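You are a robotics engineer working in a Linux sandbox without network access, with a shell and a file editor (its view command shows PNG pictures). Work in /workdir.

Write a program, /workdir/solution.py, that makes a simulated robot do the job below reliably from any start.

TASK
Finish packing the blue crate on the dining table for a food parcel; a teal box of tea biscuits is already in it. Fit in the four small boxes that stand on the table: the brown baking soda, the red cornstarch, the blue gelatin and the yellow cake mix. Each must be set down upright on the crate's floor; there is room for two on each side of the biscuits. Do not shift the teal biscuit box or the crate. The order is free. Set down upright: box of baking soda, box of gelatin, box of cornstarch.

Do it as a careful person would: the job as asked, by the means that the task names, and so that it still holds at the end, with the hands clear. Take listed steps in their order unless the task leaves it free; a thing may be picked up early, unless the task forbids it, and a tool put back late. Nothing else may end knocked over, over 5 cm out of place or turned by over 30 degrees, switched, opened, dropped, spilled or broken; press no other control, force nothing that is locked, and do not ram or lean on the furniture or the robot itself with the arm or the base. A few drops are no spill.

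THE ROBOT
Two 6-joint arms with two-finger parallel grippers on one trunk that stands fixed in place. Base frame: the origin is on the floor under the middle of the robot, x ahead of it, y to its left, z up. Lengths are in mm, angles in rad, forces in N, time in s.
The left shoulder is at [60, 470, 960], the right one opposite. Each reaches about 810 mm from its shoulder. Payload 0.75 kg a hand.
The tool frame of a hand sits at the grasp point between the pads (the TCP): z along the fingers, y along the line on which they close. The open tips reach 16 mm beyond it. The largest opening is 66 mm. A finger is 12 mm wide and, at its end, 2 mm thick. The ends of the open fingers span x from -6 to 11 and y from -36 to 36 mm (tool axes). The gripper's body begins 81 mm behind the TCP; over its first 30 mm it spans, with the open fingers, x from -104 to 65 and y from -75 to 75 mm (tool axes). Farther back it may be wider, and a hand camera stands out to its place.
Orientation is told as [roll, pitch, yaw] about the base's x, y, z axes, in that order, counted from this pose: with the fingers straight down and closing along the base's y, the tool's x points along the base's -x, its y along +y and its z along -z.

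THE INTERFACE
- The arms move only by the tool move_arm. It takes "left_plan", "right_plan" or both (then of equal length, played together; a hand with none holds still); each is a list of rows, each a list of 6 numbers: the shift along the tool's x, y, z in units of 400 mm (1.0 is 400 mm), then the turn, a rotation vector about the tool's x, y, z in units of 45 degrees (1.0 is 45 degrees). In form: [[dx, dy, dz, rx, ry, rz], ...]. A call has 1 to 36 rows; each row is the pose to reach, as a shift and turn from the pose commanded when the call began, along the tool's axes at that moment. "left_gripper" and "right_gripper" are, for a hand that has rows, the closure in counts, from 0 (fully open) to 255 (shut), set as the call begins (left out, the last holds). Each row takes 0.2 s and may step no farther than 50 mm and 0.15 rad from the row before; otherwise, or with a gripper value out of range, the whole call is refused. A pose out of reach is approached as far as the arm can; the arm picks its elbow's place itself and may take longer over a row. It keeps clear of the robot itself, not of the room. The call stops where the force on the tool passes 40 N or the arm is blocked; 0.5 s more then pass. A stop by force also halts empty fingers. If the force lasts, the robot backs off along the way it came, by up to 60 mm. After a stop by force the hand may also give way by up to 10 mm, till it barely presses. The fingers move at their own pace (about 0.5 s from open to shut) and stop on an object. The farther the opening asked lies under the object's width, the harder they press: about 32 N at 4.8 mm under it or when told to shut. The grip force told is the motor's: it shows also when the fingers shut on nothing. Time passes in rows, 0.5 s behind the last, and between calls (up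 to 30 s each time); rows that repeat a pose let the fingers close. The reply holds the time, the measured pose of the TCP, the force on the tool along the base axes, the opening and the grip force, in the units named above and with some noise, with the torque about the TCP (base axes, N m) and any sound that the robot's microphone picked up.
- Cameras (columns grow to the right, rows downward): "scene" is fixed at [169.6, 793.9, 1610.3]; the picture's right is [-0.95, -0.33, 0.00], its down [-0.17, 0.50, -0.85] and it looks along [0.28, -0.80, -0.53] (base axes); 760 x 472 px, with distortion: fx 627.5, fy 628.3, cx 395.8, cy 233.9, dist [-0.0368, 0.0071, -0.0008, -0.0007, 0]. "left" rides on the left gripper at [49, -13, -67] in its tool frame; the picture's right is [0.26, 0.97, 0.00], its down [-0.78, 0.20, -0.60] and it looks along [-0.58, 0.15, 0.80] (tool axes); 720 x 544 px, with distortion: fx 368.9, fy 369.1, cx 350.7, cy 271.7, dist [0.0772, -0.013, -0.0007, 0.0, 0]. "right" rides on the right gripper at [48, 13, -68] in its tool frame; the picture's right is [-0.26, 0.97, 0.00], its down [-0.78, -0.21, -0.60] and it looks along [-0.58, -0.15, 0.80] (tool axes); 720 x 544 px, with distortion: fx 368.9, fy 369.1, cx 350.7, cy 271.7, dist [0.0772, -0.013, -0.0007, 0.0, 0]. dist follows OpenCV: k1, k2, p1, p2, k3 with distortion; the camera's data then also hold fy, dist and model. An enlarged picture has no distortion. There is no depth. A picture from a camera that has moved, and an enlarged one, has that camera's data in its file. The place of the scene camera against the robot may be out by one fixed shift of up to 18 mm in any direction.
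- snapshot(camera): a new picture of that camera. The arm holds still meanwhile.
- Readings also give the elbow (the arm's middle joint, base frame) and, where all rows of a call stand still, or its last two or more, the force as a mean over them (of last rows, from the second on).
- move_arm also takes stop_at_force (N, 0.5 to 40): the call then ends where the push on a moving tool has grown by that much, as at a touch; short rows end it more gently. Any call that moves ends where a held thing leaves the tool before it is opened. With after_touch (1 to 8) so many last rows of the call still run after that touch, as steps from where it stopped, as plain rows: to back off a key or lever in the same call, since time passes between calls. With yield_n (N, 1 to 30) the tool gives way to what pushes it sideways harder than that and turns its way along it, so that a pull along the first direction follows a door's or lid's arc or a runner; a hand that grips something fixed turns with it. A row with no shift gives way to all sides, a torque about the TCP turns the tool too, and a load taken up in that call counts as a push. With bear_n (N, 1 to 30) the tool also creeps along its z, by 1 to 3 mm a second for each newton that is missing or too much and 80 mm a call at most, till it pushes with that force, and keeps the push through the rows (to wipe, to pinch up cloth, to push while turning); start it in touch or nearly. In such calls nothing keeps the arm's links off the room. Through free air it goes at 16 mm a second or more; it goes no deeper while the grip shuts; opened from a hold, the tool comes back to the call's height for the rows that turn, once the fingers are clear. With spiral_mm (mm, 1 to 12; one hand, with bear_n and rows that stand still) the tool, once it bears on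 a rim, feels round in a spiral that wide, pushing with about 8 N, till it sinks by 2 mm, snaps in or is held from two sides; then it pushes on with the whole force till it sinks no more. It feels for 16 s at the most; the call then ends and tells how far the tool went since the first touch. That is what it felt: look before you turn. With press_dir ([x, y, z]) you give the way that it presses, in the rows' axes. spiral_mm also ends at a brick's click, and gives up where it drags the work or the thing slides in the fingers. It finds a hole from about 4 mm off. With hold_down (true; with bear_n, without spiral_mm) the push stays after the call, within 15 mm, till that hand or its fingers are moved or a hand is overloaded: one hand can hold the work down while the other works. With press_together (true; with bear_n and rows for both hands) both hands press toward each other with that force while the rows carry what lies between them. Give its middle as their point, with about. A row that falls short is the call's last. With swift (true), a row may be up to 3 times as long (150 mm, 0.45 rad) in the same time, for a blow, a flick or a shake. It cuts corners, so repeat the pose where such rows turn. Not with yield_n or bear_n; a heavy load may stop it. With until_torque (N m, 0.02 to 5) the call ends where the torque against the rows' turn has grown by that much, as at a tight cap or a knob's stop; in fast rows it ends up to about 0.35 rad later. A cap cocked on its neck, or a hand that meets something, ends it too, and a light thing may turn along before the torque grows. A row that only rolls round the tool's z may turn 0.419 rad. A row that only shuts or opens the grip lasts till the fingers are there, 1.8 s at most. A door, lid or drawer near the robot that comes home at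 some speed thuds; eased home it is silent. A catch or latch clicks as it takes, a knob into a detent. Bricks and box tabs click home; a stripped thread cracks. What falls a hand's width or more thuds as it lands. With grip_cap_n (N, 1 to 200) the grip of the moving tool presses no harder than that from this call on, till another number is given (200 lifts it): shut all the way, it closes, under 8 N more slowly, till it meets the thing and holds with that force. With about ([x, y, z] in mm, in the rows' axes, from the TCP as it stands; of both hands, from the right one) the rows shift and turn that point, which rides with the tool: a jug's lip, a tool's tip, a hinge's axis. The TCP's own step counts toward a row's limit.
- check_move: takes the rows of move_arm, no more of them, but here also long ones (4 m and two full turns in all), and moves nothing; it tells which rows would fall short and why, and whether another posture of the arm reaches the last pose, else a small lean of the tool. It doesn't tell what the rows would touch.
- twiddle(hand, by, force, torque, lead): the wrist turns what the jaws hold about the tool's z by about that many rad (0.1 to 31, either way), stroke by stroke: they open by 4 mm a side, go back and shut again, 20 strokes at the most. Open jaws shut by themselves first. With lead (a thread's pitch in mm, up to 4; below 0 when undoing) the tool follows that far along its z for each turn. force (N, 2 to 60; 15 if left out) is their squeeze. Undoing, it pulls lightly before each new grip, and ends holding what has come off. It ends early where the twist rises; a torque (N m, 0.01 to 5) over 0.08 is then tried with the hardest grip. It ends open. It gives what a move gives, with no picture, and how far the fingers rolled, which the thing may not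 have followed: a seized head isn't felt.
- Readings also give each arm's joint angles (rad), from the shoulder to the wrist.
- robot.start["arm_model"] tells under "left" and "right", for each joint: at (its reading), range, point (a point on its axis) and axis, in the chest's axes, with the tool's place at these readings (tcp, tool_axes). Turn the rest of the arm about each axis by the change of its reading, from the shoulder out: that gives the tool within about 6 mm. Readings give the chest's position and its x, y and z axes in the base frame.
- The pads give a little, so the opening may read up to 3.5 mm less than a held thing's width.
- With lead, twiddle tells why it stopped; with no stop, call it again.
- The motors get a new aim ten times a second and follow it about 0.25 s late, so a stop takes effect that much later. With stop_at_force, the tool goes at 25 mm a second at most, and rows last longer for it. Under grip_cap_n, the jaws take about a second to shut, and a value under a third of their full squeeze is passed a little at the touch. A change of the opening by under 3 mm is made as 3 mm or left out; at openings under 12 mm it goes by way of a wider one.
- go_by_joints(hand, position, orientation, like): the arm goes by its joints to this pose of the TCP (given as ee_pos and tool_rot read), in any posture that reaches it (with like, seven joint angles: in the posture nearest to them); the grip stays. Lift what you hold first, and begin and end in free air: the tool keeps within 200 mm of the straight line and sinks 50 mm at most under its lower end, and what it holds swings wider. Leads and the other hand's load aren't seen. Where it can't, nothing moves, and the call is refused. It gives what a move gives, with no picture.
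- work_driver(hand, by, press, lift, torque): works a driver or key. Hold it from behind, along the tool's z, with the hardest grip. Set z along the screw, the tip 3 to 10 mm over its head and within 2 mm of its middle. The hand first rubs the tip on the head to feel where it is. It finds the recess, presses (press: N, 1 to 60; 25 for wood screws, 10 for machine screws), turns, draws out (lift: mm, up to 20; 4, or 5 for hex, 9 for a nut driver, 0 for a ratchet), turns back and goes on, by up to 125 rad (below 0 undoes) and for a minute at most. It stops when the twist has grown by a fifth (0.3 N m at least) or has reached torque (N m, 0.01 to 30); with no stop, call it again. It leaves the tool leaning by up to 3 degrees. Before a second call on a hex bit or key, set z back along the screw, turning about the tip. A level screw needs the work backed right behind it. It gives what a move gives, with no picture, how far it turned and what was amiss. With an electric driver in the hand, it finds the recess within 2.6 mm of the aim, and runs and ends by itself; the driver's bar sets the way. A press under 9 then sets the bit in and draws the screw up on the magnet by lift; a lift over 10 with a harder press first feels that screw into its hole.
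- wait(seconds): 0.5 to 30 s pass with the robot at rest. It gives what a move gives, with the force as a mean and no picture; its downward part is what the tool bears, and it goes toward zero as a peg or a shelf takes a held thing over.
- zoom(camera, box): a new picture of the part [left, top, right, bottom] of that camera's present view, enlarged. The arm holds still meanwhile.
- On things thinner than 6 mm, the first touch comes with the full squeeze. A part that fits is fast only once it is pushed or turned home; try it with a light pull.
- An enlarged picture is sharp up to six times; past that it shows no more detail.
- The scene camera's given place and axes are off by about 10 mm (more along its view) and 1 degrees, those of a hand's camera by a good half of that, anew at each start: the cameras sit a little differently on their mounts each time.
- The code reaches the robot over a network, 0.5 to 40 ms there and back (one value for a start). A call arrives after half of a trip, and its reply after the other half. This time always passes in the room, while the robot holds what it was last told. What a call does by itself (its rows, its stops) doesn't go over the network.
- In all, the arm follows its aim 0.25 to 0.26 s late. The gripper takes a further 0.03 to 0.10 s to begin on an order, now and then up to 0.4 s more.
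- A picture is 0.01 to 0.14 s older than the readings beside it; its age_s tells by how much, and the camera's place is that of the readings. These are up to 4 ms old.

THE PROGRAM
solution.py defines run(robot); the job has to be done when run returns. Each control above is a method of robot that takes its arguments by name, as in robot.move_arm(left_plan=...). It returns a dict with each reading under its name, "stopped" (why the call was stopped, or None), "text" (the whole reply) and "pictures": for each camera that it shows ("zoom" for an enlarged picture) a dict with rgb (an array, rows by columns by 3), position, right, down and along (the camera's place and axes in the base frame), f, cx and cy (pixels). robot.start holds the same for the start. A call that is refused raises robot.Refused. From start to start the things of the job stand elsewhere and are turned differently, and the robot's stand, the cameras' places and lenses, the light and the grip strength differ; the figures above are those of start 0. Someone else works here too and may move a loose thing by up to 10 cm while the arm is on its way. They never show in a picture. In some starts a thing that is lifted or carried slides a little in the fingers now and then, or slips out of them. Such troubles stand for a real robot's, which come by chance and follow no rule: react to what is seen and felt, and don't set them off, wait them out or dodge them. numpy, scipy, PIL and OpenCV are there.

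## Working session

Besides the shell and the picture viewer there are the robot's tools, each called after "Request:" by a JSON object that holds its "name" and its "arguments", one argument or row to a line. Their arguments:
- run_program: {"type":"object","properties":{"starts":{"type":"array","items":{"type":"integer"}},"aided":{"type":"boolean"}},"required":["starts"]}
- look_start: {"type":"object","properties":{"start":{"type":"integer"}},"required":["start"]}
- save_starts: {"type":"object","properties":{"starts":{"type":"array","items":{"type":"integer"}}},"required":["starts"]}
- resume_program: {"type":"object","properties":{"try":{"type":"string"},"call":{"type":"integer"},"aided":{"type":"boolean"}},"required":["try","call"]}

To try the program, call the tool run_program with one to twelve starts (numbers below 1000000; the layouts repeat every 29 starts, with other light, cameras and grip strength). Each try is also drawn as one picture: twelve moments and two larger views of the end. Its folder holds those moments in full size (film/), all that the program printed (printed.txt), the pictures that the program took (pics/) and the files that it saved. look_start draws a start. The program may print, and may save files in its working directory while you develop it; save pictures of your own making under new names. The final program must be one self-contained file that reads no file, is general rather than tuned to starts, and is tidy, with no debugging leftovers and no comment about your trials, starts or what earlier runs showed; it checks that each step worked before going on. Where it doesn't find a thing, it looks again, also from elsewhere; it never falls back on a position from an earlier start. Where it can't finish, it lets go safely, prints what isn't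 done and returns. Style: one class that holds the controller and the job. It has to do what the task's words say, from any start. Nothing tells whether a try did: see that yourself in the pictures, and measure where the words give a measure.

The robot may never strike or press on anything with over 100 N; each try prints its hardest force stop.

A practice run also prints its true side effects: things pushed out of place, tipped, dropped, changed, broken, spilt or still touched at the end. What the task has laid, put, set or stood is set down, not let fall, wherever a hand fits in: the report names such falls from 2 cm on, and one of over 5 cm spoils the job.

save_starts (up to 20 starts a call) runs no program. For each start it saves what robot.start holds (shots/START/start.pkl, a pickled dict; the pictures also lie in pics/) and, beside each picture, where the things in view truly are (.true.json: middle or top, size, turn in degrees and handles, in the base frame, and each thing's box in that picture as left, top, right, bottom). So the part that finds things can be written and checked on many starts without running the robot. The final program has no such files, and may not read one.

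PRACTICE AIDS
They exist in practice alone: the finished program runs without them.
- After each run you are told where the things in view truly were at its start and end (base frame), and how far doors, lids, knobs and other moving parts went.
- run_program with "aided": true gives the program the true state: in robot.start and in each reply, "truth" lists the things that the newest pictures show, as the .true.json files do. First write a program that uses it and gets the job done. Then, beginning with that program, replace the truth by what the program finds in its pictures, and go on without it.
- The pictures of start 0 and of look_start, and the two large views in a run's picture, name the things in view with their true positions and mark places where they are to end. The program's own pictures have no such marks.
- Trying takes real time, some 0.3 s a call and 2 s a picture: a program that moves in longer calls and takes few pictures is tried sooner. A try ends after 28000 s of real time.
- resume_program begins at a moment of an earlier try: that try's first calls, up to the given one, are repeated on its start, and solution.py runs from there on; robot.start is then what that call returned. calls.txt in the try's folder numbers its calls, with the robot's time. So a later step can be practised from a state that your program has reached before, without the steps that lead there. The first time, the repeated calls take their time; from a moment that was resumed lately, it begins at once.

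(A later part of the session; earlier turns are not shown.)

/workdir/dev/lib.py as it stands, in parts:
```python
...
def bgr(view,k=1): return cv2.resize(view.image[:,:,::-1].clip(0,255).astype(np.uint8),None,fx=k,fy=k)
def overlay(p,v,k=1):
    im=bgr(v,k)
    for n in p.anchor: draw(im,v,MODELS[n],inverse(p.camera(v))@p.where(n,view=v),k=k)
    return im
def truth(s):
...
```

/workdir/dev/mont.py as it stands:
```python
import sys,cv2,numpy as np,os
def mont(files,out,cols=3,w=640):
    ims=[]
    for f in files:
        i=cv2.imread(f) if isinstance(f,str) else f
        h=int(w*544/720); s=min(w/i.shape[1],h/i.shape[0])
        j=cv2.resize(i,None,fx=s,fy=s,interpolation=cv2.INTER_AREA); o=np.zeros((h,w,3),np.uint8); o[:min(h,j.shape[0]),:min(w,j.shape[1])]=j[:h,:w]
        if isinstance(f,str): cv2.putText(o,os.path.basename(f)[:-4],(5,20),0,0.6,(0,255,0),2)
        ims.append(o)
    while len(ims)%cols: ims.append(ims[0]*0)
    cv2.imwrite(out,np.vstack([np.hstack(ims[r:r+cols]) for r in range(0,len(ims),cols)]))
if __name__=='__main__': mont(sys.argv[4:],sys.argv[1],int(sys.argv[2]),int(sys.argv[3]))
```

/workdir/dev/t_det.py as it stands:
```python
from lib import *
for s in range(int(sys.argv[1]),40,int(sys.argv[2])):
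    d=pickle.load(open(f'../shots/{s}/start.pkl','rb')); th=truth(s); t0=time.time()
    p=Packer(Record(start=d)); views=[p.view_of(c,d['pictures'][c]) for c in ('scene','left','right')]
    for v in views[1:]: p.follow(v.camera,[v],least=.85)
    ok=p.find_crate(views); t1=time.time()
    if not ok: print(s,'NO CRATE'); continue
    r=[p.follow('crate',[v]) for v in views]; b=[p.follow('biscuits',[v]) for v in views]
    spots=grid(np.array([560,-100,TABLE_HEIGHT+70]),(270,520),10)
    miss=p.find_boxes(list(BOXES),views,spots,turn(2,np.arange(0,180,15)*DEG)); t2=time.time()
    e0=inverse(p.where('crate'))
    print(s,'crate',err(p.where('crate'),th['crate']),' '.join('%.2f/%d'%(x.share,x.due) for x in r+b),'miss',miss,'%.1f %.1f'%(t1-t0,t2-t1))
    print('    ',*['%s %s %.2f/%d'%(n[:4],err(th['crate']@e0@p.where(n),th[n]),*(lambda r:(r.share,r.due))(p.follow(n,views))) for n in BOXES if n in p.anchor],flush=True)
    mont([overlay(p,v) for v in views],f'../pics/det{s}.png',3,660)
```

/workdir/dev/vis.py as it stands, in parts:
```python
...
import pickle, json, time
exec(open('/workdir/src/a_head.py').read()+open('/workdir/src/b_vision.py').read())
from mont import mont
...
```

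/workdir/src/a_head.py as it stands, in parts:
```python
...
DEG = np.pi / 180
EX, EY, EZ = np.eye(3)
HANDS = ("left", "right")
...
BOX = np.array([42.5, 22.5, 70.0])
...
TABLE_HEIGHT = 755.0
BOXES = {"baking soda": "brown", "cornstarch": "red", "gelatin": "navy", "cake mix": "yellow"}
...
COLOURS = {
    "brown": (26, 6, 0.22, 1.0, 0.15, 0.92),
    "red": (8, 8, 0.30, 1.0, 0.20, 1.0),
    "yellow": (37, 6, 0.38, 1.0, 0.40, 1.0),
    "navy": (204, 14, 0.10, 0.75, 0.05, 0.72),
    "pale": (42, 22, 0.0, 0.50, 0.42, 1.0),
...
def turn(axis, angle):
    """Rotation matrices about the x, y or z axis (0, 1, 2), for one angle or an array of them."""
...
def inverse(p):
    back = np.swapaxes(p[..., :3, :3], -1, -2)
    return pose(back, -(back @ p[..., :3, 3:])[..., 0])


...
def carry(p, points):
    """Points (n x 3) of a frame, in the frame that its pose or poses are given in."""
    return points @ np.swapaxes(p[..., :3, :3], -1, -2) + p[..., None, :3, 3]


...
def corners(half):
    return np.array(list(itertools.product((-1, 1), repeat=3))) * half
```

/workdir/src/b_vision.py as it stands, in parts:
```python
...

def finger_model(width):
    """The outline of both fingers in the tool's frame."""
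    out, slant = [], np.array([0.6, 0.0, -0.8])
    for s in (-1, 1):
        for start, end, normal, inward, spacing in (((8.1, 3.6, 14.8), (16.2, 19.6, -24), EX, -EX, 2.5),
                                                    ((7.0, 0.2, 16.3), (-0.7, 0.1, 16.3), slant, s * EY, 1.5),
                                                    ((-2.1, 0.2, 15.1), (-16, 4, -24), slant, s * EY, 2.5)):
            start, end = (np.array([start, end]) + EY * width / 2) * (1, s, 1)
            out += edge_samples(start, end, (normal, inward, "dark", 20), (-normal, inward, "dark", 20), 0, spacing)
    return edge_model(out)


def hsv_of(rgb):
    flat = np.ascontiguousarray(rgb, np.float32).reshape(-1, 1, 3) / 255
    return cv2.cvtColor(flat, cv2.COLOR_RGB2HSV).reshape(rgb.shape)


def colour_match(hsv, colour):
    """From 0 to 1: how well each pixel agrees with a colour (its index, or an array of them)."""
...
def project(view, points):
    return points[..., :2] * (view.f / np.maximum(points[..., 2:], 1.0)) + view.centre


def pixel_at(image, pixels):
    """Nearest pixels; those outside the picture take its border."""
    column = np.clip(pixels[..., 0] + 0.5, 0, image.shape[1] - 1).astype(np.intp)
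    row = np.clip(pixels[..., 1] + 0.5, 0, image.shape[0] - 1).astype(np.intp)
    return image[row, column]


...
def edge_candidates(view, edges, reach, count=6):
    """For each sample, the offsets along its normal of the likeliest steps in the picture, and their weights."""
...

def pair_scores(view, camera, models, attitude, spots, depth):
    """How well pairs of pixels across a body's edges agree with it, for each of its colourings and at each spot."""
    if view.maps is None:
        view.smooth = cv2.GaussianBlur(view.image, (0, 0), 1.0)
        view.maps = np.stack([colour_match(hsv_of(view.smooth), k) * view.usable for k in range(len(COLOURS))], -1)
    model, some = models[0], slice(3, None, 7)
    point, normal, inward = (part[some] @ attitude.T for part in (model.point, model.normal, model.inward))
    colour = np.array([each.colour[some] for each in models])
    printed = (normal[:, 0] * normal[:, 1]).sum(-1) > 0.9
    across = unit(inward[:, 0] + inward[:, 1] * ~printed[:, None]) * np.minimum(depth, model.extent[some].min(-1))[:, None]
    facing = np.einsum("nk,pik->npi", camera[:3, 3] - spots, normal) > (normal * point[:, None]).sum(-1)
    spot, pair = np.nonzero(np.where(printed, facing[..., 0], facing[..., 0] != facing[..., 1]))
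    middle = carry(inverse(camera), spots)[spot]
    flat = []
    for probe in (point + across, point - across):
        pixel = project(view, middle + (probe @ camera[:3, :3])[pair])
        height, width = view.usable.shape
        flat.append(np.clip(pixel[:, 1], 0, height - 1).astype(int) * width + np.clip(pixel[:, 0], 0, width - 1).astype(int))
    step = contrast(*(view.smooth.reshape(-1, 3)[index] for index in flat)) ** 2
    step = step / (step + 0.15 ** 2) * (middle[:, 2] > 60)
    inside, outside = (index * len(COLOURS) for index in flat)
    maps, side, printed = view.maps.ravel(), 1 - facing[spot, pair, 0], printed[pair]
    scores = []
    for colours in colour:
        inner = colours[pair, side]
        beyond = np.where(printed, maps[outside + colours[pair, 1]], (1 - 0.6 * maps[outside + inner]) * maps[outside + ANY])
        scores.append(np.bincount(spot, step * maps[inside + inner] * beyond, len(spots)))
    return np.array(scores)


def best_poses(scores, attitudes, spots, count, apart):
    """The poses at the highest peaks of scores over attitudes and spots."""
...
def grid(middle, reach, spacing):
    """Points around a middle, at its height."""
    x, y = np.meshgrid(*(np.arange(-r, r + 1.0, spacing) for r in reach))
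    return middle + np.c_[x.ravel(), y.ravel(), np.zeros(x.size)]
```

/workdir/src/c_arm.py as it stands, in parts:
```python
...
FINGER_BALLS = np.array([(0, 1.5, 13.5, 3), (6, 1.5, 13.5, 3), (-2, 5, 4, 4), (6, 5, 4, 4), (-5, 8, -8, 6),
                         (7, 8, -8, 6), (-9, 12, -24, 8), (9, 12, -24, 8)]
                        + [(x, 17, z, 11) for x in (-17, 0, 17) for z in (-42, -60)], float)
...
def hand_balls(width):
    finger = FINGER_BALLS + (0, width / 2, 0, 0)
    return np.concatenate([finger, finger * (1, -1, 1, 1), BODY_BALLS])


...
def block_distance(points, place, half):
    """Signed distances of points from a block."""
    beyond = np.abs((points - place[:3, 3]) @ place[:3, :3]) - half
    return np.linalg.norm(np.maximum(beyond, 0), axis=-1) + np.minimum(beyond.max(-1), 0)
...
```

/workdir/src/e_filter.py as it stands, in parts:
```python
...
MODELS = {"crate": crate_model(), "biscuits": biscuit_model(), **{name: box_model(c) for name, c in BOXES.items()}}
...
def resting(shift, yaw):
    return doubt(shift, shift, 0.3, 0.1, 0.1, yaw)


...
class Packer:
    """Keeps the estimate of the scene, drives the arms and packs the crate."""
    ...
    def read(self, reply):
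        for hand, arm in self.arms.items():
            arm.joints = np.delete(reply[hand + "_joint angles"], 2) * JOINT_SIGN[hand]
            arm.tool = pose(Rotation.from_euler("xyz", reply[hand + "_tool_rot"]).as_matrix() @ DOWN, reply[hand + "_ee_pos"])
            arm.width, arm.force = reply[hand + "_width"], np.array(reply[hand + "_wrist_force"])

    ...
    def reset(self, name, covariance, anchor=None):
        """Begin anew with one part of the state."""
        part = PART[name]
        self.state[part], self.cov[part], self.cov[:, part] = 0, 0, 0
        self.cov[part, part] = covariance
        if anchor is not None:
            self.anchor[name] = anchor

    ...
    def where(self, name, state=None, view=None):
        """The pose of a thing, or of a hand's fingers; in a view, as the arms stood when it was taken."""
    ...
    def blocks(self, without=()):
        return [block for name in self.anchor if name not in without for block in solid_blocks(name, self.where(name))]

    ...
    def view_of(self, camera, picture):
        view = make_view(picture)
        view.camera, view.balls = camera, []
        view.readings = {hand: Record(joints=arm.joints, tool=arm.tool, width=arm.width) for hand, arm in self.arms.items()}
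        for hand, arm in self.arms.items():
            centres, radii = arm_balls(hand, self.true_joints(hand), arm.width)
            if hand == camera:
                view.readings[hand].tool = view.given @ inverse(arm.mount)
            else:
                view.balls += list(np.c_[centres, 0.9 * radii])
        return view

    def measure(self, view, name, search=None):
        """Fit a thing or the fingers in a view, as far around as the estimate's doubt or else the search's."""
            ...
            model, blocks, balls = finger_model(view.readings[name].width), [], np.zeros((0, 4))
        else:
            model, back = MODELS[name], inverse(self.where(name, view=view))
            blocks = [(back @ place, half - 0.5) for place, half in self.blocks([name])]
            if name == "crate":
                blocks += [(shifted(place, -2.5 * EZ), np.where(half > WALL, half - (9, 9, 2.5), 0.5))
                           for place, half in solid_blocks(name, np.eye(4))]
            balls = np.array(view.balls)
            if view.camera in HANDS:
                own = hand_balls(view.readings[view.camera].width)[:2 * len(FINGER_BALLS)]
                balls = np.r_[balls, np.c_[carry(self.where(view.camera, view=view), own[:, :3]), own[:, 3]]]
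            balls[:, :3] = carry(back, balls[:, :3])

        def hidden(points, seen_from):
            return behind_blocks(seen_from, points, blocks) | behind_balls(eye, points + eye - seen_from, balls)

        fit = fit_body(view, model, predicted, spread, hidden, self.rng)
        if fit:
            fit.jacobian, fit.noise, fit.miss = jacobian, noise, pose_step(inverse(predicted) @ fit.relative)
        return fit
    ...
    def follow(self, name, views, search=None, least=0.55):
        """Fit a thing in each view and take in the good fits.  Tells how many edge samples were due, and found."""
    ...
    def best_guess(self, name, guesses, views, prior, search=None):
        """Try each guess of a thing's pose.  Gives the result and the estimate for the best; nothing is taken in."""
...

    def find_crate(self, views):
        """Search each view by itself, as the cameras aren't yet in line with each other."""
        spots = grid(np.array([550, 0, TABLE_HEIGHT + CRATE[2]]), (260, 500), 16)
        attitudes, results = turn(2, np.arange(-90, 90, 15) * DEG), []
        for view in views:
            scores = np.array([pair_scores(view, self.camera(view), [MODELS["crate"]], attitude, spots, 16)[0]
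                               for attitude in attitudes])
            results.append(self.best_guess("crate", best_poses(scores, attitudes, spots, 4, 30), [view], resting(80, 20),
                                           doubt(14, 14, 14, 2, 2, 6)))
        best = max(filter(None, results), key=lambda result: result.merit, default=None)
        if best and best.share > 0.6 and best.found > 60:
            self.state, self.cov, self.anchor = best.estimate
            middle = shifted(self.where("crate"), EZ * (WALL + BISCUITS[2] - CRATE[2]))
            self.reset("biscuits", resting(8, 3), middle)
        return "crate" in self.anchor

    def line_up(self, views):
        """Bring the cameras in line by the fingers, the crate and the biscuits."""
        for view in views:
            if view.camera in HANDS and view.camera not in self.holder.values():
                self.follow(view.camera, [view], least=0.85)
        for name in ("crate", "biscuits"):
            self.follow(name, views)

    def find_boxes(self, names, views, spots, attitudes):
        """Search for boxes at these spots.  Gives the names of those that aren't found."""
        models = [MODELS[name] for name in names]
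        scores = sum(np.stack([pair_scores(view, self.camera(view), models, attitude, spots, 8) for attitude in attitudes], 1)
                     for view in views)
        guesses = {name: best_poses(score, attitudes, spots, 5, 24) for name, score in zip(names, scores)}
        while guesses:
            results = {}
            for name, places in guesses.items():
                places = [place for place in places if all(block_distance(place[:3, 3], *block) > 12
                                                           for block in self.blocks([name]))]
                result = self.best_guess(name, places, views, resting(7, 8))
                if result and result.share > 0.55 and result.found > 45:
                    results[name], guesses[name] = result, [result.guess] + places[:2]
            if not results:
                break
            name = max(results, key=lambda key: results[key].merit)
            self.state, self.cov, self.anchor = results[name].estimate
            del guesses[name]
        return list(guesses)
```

View /workdir/pics/a.png

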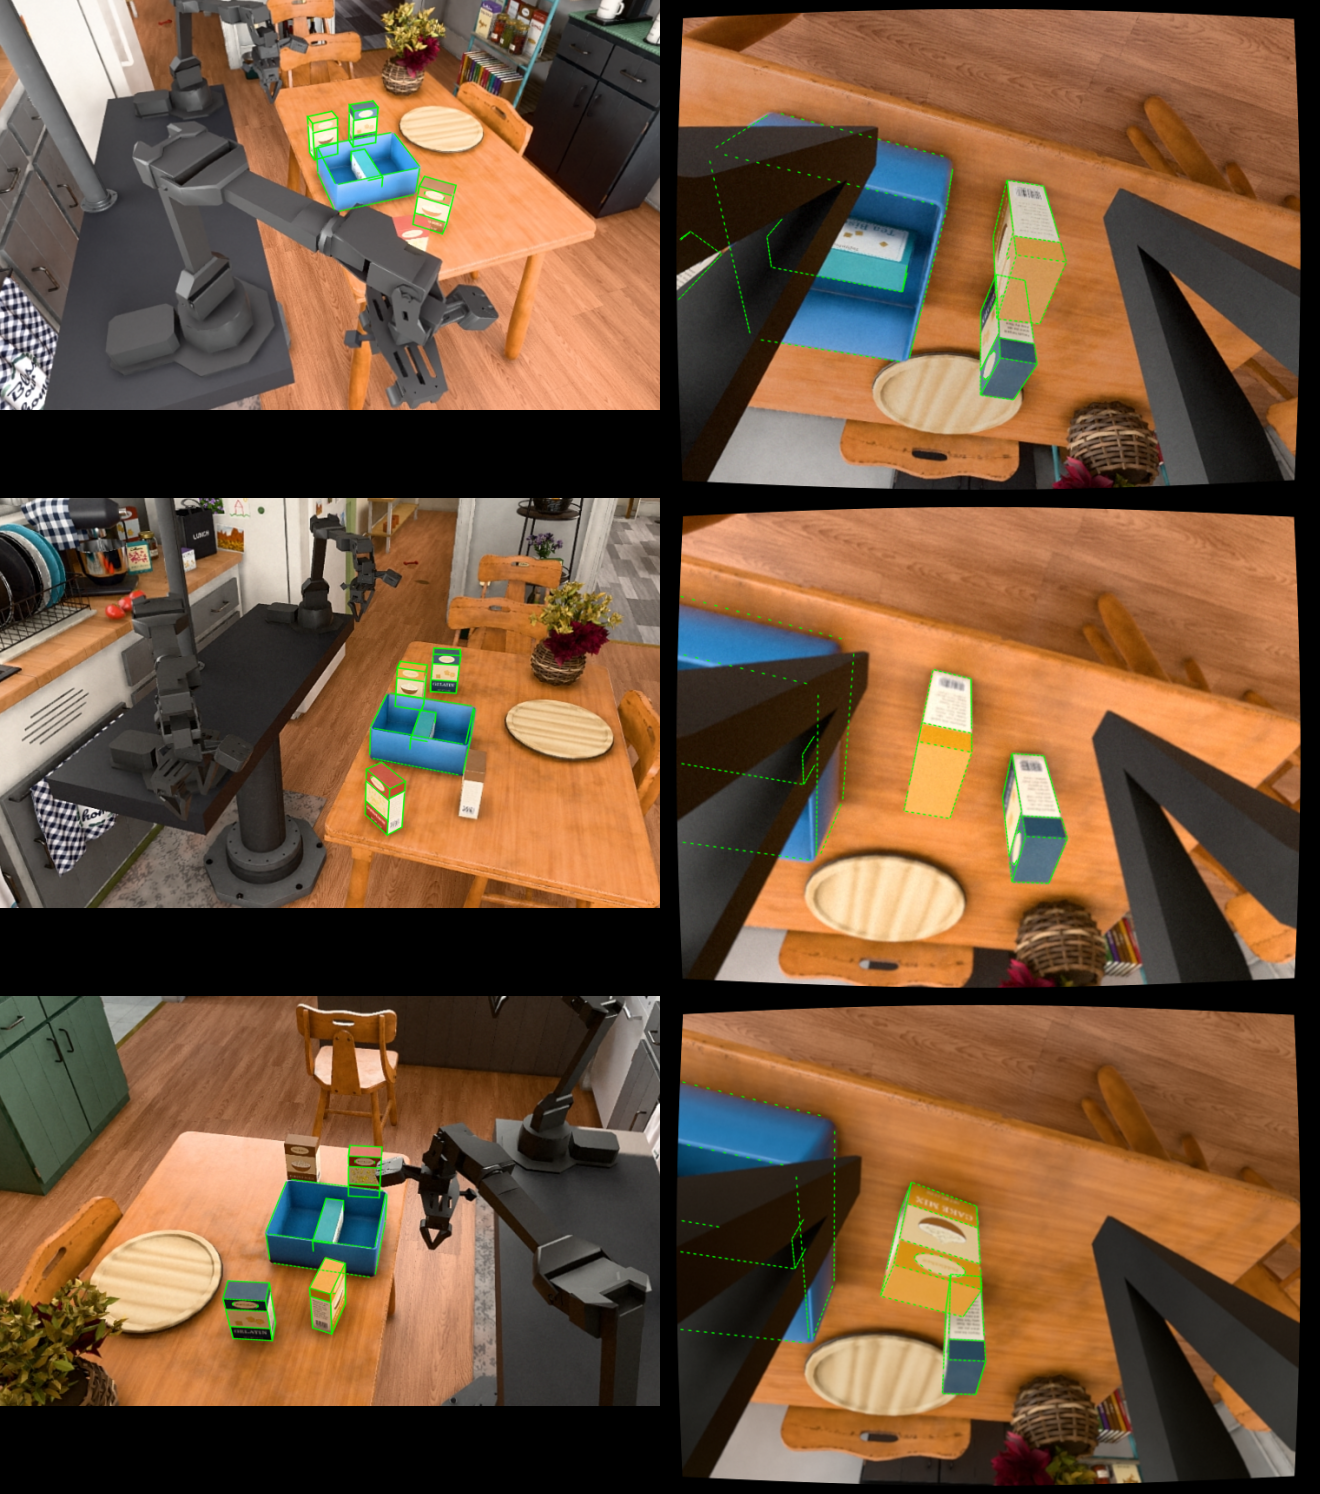

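```bash
cd /workdir; python3 - <<'EOF'
s=open('src/b_vision.py').read()
s=s.replace('''def pair_scores(view, camera, models, attitude, spots, depth):
    """How well pairs of pixels across a body's edges agree with it, for each of its colourings and at each spot."""
    if view.maps is None:
        view.smooth = cv2.GaussianBlur(view.image, (0, 0), 1.0)
        view.maps = np.stack([colour_match(hsv_of(view.smooth), k) * view.usable for k in range(len(COLOURS))], -1)
''','''def blank_out(mask, view, points):
    """Clear the part of a mask that these points in the camera's frame cover."""
    if points[:, 2].min() > 5:
        outline = cv2.convexHull(np.round(project(view, points)).astype(np.int32))
        cv2.fillConvexPoly(mask, outline, 0)
        cv2.polylines(mask, [outline], True, 0, 5)


def pair_scores(view, camera, unexplained, models, attitude, spots, depth):
    """How well pairs of pixels across a body's edges agree with it, for each of its colourings and at each spot."""
    if view.maps is None:
        view.smooth = cv2.GaussianBlur(view.image, (0, 0), 1.0)
        hsv = hsv_of(view.smooth)
        view.maps = np.stack([colour_match(hsv, k) * view.usable for k in range(len(COLOURS))], -1)
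''')
s=s.replace("step = step / (step + 0.15 ** 2) * (middle[:, 2] > 60)","step = step / (step + 0.15 ** 2) * (middle[:, 2] > 60) * unexplained.ravel()[flat[0]]")
s=s.replace('''def finger_model(width):''','''FINGER_OUTLINE = np.array([(8.0, 0.2, 16.3), (7.9, 3.1, 16), (21.6, 30.3, -50), (-20, 30, -75), (-32, 8.5, -70),
                           (-1.7, 0.1, 16.3)])


def finger_model(width):''')
open('src/b_vision.py','w').write(s)

s=open('src/e_filter.py').read()
s=s.replace('''                view.balls += list(np.c_[centres, 0.9 * radii])
        return view
''','''                view.balls += list(np.c_[centres, radii])
        if camera in HANDS:
            if self.arms[camera].width > 60:
                self.follow(camera, [view], least=0.85)
            for s in (-1, 1):
                finger = (FINGER_OUTLINE + EY * self.arms[camera].width / 2) * (1, s, 1)
                blank_out(view.usable, view, carry(inverse(self.camera(view)) @ self.where(camera, view=view), finger))
        return view
''')
s=s.replace('''            if view.camera in HANDS:
                own = hand_balls(view.readings[view.camera].width)[:2 * len(FINGER_BALLS)]
                balls = np.r_[balls, np.c_[carry(self.where(view.camera, view=view), own[:, :3]), own[:, 3]]]
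''','')
s=s.replace('''            scores = np.array([pair_scores(view, self.camera(view), [MODELS["crate"]], attitude, spots, 16)[0]
                               for attitude in attitudes])
''','''            scores = self.scores(["crate"], view, attitudes, spots, 16)[0]
''')
s=s.replace('''    def find_crate(self''','''    def scores(self, names, view, attitudes, spots, depth):
        """Scores by thing, attitude and spot in one view, outside the boxes that are known."""
        camera, unexplained = self.camera(view), view.usable.copy()
        for name in set(BOXES) & set(self.anchor):
            blank_out(unexplained, view, carry(inverse(camera) @ self.where(name, view=view), corners(BOX)))
        models = [MODELS[name] for name in names]
        return np.stack([pair_scores(view, camera, unexplained, models, each, spots, depth) for each in attitudes], 1)

    def find_crate(self''')
a=s.index("    def line_up(self")
s=s[:a]+'''    def find_boxes(self, names, views, spots, attitudes):
        """Search for boxes at these spots, and take in one after the other, the plainest first."""
        names = list(names)
        while names:
            free = spots
            for block in self.blocks():
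                free = free[block_distance(free, *block) > 14]
            scores = sum(self.scores(names, view, attitudes, free, 8) for view in views)
            results = {name: self.best_guess(name, best_poses(score, attitudes, free, 4, 24), views, resting(7, 8))
                       for name, score in zip(names, scores)}
            good = [name for name, result in results.items() if result and result.share > 0.62 and result.found > 45]
            if not good:
                break
            name = max(good, key=lambda key: results[key].found * (results[key].share - 0.6))
            self.state, self.cov, self.anchor = results[name].estimate
            names.remove(name)
'''
open('src/e_filter.py','w').write(s)
s=open('dev/t_det.py').read()
s=s.replace("    for v in views[1:]: p.follow(v.camera,[v],least=.85)\n","").replace("miss=p.find_boxes(list(BOXES),views,spots,turn(2,np.arange(0,180,15)*DEG));","p.find_boxes(list(BOXES),views,spots,turn(2,np.arange(0,180,15)*DEG)); miss=[n for n in BOXES if n not in p.anchor];")
s=s.replace("    return im","").replace("overlay(p,v) for","overlay(p,v)//(2-v.usable[...,None]) for")
open('dev/t_det.py','w').write(s)
EOF
cd dev; (python3 t_det.py 0 2 > /tmp/a.txt 2>&1 &  python3 t_det.py 1 2 > /tmp/b.txt 2>&1; wait); cat /tmp/a.txt /tmp/b.txt | grep -v "^  " | cut -c1-150;  cat /tmp/a.txt /tmp/b.txt | grep -E "0\.[56][0-9]/" | grep "^  "
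```

```text
0 crate [20.4 -3.   1.1 -0.8] 0.70/168 0.70/94 0.00/0 0.82/35 0.91/35 0.00/0 miss [] 0.7 4.1
2 crate [ 2.1  2.4 -0.7  0.1] 0.87/150 0.54/101 0.70/142 0.86/49 0.36/29 0.92/36 miss [] 0.7 5.0
4 crate [ 3.3  4.6 -0.5  0.5] 0.67/168 0.88/93 0.00/0 0.92/37 0.92/33 0.00/0 miss [] 0.7 4.3
6 crate [ 4.3 17.4 -2.9 -1.9] 0.76/150 0.60/82 0.38/126 0.19/47 0.00/0 0.90/35 miss ['gelatin', 'cake mix'] 0.7 3.6
8 crate [-12.9  -1.6   0.4   0.3] 0.80/151 0.65/92 0.72/25 0.69/80 0.90/24 0.92/13 miss [] 0.7 4.4
10 crate [ 8.8 -4.9 -1.8 -1.8] 0.73/150 0.63/78 0.00/0 0.92/34 0.86/20 0.00/0 miss [] 0.6 3.6
12 crate [-6.1 -0.9 -2.5 -0.4] 0.78/168 0.59/91 0.00/0 0.91/33 0.91/26 0.00/0 miss [] 0.6 3.8
14 crate [-1.5 -0.7 -0.4 -0.8] 0.83/167 0.45/55 0.00/0 0.92/47 0.00/0 0.00/0 miss ['baking soda'] 0.6 4.1
16 crate [ 14.4 -12.1  -1.7  -0.8] 0.68/168 0.54/85 0.14/138 0.80/38 0.91/32 0.00/0 miss [] 0.6 4.0
18 crate [-9.1  6.9 -0.5 -1.3] 0.83/168 0.53/54 0.00/0 0.90/37 0.00/0 0.00/0 miss [] 0.6 4.0
20 crate [-7.8  5.8 -0.4 -0.4] 0.80/150 0.42/72 0.80/111 0.17/47 0.00/0 0.61/36 miss [] 0.7 4.5
22 crate [-2.6 20.5 -2.3  0.4] 0.81/168 0.56/104 0.40/26 0.91/34 0.81/23 0.91/25 miss [] 0.7 4.5
24 crate [ 9.9  7.5 -1.4 -0.1] 0.89/168 0.51/97 0.00/0 0.92/47 0.92/33 0.00/0 miss [] 0.7 4.0
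26 crate [12.6  7.9 -0.5 -0.2] 0.83/165 0.83/81 0.00/0 0.92/36 0.92/22 0.00/0 miss ['baking soda', 'cornstarch'] 0.6 3.0
28 crate [-5.9  3.6  0.7 -0.2] 0.64/168 0.51/97 0.65/138 0.81/48 0.91/25 0.92/27 miss [] 0.7 4.1
30 crate [11.4  2.7 -0.7 -0.6] 0.87/150 0.48/80 0.00/0 0.91/39 0.91/12 0.00/0 miss [] 0.6 3.9
32 crate [-8.8  2.7 -0.9  0. ] 0.88/168 0.51/98 0.79/116 0.90/59 0.91/32 0.87/31 miss [] 0.7 4.2
34 crate [  2.5 -10.    0.1   0.9] 0.81/150 0.56/85 0.76/116 0.92/47 0.23/24 0.92/29 miss [] 0.8 5.1
36 crate [-1.5 -6.1 -0.9 -1.1] 0.74/168 0.68/84 0.00/0 0.81/51 0.91/25 0.00/0 miss [] 0.7 4.7
38 crate [ 0.3 14.6 -1.1  0.6] 0.75/150 0.67/102 0.59/116 0.86/35 0.00/0 0.92/25 miss [] 0.8 5.1
1 crate [-18.6 -11.1   0.6   0.4] 0.85/150 0.59/95 0.00/0 0.89/48 0.91/36 0.00/0 miss [] 0.7 4.2
3 crate [-4.9  2.1 -0.8 -0.4] 0.91/144 0.53/86 0.76/143 0.86/47 0.92/25 0.92/25 miss [] 0.7 4.3
5 crate [-7.5 -4.5 -1.1  0.4] 0.72/166 0.40/78 0.69/82 0.90/38 0.00/0 0.91/33 miss [] 0.7 4.5
7 crate [  4.4 -14.1  -0.6  -1.4] 0.68/168 0.55/57 0.79/137 0.92/35 0.00/0 0.92/28 miss [] 0.7 4.6
9 crate [-8.2 -1.1  1.2  0.5] 0.77/150 0.52/100 0.72/136 0.90/34 0.91/28 0.90/26 miss [] 0.7 4.2
11 crate [31.7  5.6  0.4  1. ] 0.76/150 0.89/96 0.00/0 0.92/38 0.92/35 0.00/0 miss ['baking soda'] 0.6 4.2
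13 crate [ 7.4  1.  -0.9 -0.6] 0.68/168 0.83/101 0.00/0 0.91/36 0.92/43 0.00/0 miss ['baking soda'] 0.6 3.9
15 crate [ 12.4 -11.6  -4.   -0.2] 0.85/150 0.55/75 0.70/133 0.89/49 0.91/24 0.91/24 miss [] 0.8 4.3
17 crate [-1.8 -3.5 -1.2 -0.4] 0.83/150 0.50/67 0.00/0 0.91/34 0.00/0 0.00/0 miss [] 0.6 4.0
19 crate [ 8.6 10.9  0.8  0.3] 0.81/168 0.85/98 0.00/0 0.84/49 0.91/29 0.00/0 miss [] 0.6 3.7
21 crate [11.9 16.2  0.5  0.4] 0.65/168 0.66/102 0.00/0 0.86/47 0.91/30 0.00/0 miss [] 0.6 3.7
23 crate [56.4  0.1  1.5 -1.2] 0.66/168 0.68/94 0.00/0 0.65/17 0.62/32 0.00/0 miss [] 0.7 3.6
25 crate [-1.5 22.8 -0.7  0.6] 0.87/168 0.58/81 0.00/0 0.88/47 0.88/26 0.00/0 miss [] 0.6 3.7
27 crate [ 1.3 -0.7  0.2  0.1] 0.80/168 0.56/82 0.00/0 0.85/36 0.92/30 0.00/0 miss [] 0.6 3.6
29 crate [0.3 1.5 1.  0.3] 0.80/150 0.58/93 0.00/0 0.92/54 0.92/35 0.00/0 miss [] 0.7 4.2
31 crate [10.9 -3.5 -2.6 -0.7] 0.82/168 0.49/92 0.83/142 0.89/39 0.92/16 0.89/37 miss [] 0.6 4.0
33 crate [ 6.5 14.5  0.1  0.8] 0.79/168 0.84/101 0.00/0 0.89/36 0.91/35 0.00/0 miss [] 0.6 4.0
35 crate [  2.6 -25.6  -0.2  -2. ] 0.63/168 0.42/92 0.80/114 0.91/31 0.91/32 0.89/40 miss [] 0.8 5.3
37 crate [-9.8  1.  -0.4  0.8] 0.91/168 0.82/124 0.76/128 0.63/45 0.26/27 0.61/10 miss [] 0.8 4.8
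39 crate [-7.1 12.2 -0.2  1.1] 0.89/168 0.47/68 0.00/0 0.90/48 0.37/24 0.00/0 miss [] 0.7 4.4
```

```bash
cd /workdir/dev; cat >> lib.py <<'EOF'
def support_picture(p,v,names,k=1):
    global visible_edges
    im=bgr(v,k); keep=visible_edges; last=[]
    def spy(*a): e=keep(*a); last.append(e); return e
    for n in names:
        globals()['visible_edges']=spy; last.clear(); f=p.measure(v,n); globals()['visible_edges']=keep
        if not f: continue
        e=last[-1]; pl,w=edge_candidates(v,e,6); sh=np.hypot(.9,.35*e.scale)
        tot=(w*np.exp(-.5*((pl-(e.jacobian@f.step)[:,None])/sh[:,None])**2)).sum(-1); tr=tot/(tot+.08)
        for q,t in zip(e.pixel,tr): cv2.circle(im,tuple((((q+.5)*k-.5)*16).astype(int)),24,(0,int(255*min(1,2*t)),int(255*min(1,2-2*t))),-1,cv2.LINE_AA,4)
        cv2.putText(im,'%.2f/%d'%(f.support,f.count),tuple(np.clip(e.pixel.mean(0)*k,20,600).astype(int)),0,.6,(255,255,255),2)
    return im
EOF
cat > t2.py <<'EOF'
from lib import *
ims=[]
for s,c in ((24,1),(31,1),(35,1),(16,2),(6,1),(6,0)):
    d=pickle.load(open(f'../shots/{s}/start.pkl','rb')); th=truth(s); t0=time.time()
    p=Packer(Record(start=d)); views=[p.view_of(c,d['pictures'][c]) for c in ('scene','left','right')]
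    ok=p.find_crate(views)
    ims.append(support_picture(p,views[c],['crate','biscuits']))
mont(ims,'../pics/a.png',3,660)
EOF
python3 t2.py
```

```text
(no output)
```

View /workdir/pics/a.png

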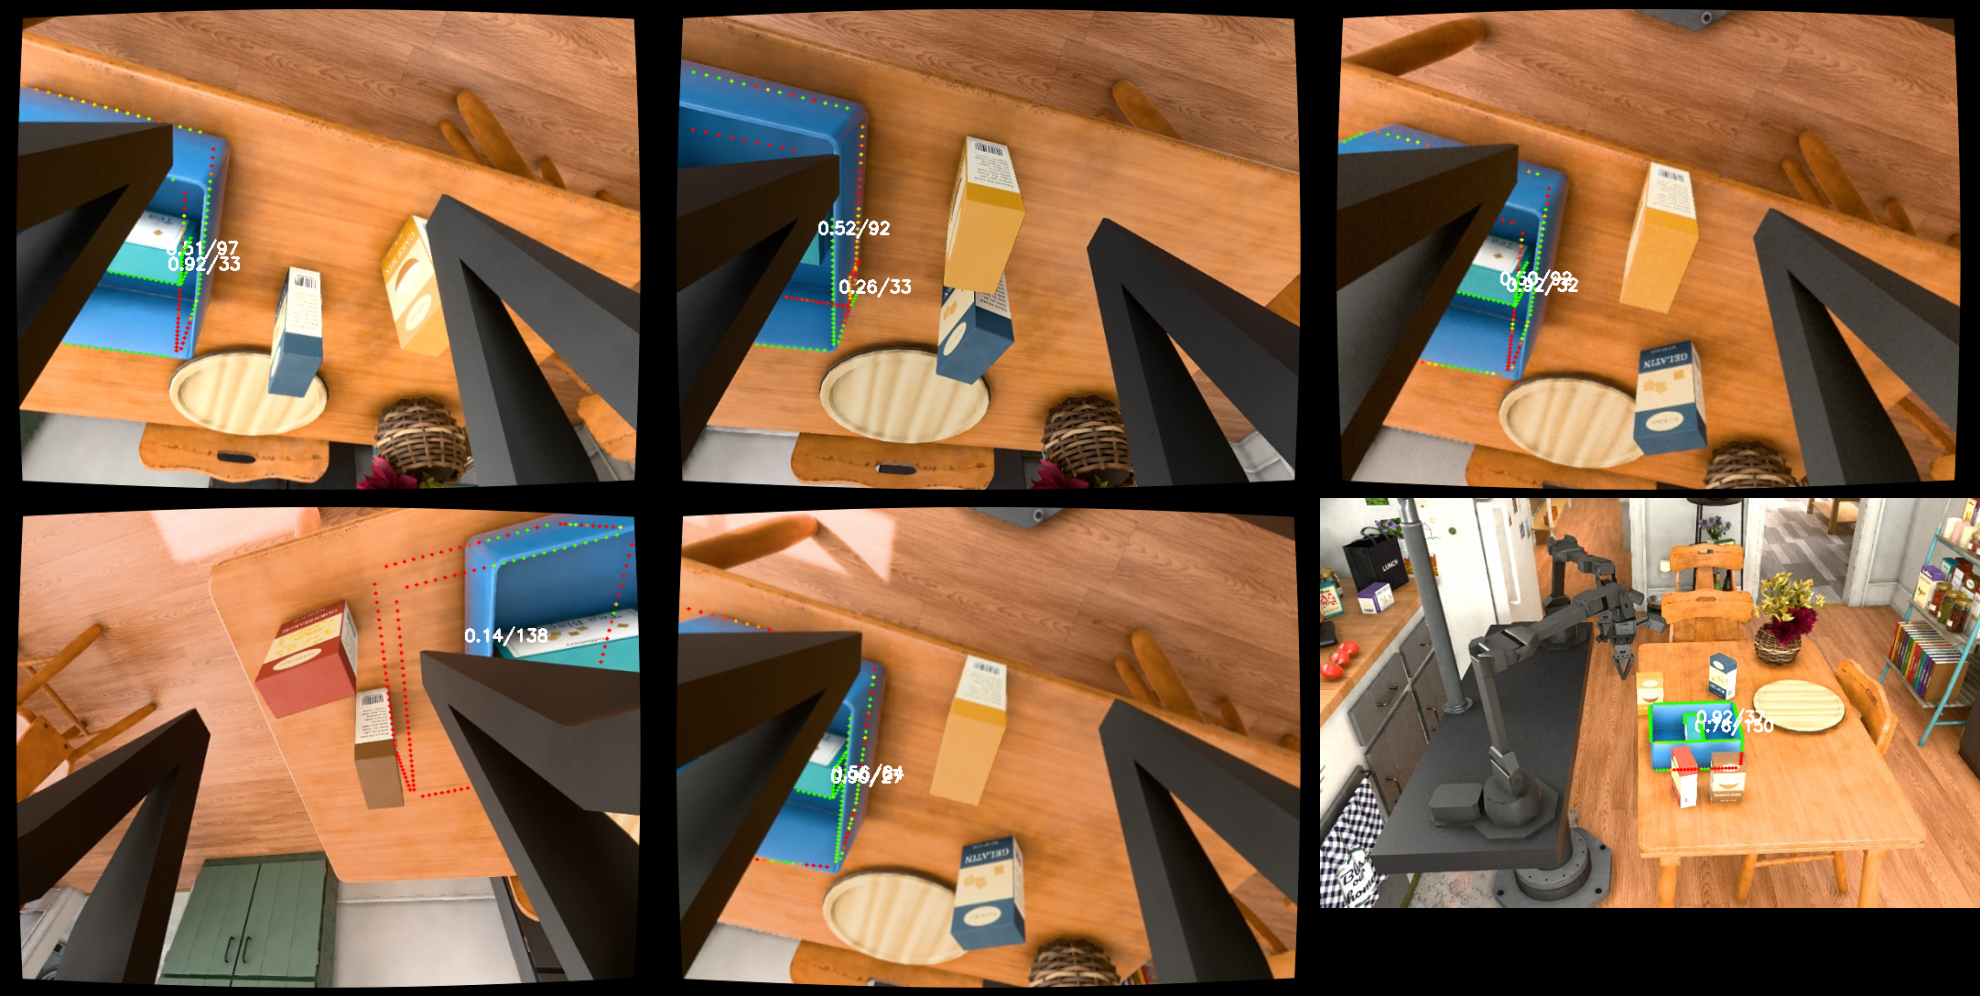

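```bash
cd /workdir/dev; cat > t3.py <<'EOF'
from lib import *
ims=[]
for s in (14,11,13,26,1,30):
    d=pickle.load(open(f'../shots/{s}/start.pkl','rb')); th=truth(s); t0=time.time()
    p=Packer(Record(start=d)); views=[p.view_of(c,d['pictures'][c]) for c in ('scene',)]
    ok=p.find_crate(views); n='baking soda'
    G=p.where('crate')@inverse(th['crate'])@th[n]
    spots=grid(np.array([560,-100,TABLE_HEIGHT+70]),(270,520),10); att=turn(2,np.arange(0,180,15)*DEG)
    sc=p.scores([n],views[0],att,spots,8)[0]; near=np.linalg.norm(spots-G[:3,3],axis=1)<15
    print(s,sc[:,near].max(),[(g[:2,3],sc[:,np.argmin(np.linalg.norm(spots-g[:3,3],axis=1))].max().round(1)) for g in best_poses(sc,att,spots,5,24)],G[:2,3])
    p.reset(n,resting(7,8),G); im=support_picture(p,views[0],[n],k=4)
    c=(project(views[0],carry(inverse(p.camera(views[0])),G[None,:3,3]))[0]*4).astype(int); f=p.measure(views[0],n); print(f.support,f.count)
    ims.append(im[max(0,c[1]-250):c[1]+250,max(0,c[0]-300):c[0]+300])
mont(ims,'../pics/a.png',3,600)
EOF
python3 t3.py
```

```text
14 7.7151380544528365 [(array([ 400., -200.]), np.float64(8.9)), (array([ 410., -250.]), np.float64(8.6)), (array([540., 120.]), np.float64(8.5)), (array([ 400., -170.]), np.float64(8.5)), (array([ 620., -330.]), np.float64(8.5))] [ 696.4 -317.4]
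0.8452531548546225 139
11 8.47590422377592 [(array([ 740., -190.]), np.float64(8.5)), (array([ 760., -260.]), np.float64(8.3)), (array([ 770., -160.]), np.float64(8.1)), (array([ 610., -270.]), np.float64(7.9)), (array([ 770., -200.]), np.float64(7.9))] [ 746.1 -192.3]
0.8842806191779976 129
13 9.622624313324195 [(array([ 600., -270.]), np.float64(9.6)), (array([ 570., -250.]), np.float64(8.3)), (array([ 370., -190.]), np.float64(8.0)), (array([730., 310.]), np.float64(8.0)), (array([780., 300.]), np.float64(7.9))] [ 602.9 -268.1]
0.579076409311284 180
26 10.97606757003814 [(array([ 640., -280.]), np.float64(11.0)), (array([820., 400.]), np.float64(8.6)), (array([810., 320.]), np.float64(8.6)), (array([820., 360.]), np.float64(7.9)), (array([ 700., -150.]), np.float64(7.6))] [ 641.8 -272.4]
0.7459064551249526 132
1 9.74409958673641 [(array([ 650., -420.]), np.float64(9.7)), (array([570., 140.]), np.float64(7.5)), (array([460., 160.]), np.float64(7.3)), (array([ 640., -390.]), np.float64(7.0)), (array([ 640., -450.]), np.float64(6.9))] [ 645.4 -419.9]
0.8405666907361526 164
30 8.279514859197661 [(array([ 670., -420.]), np.float64(8.3)), (array([540., 150.]), np.float64(7.1)), (array([490., 150.]), np.float64(7.0)), (array([600., 130.]), np.float64(6.9)), (array([ 480., -330.]), np.float64(6.9))] [ 666.3 -423.6]
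0.8834877488052327 122
```

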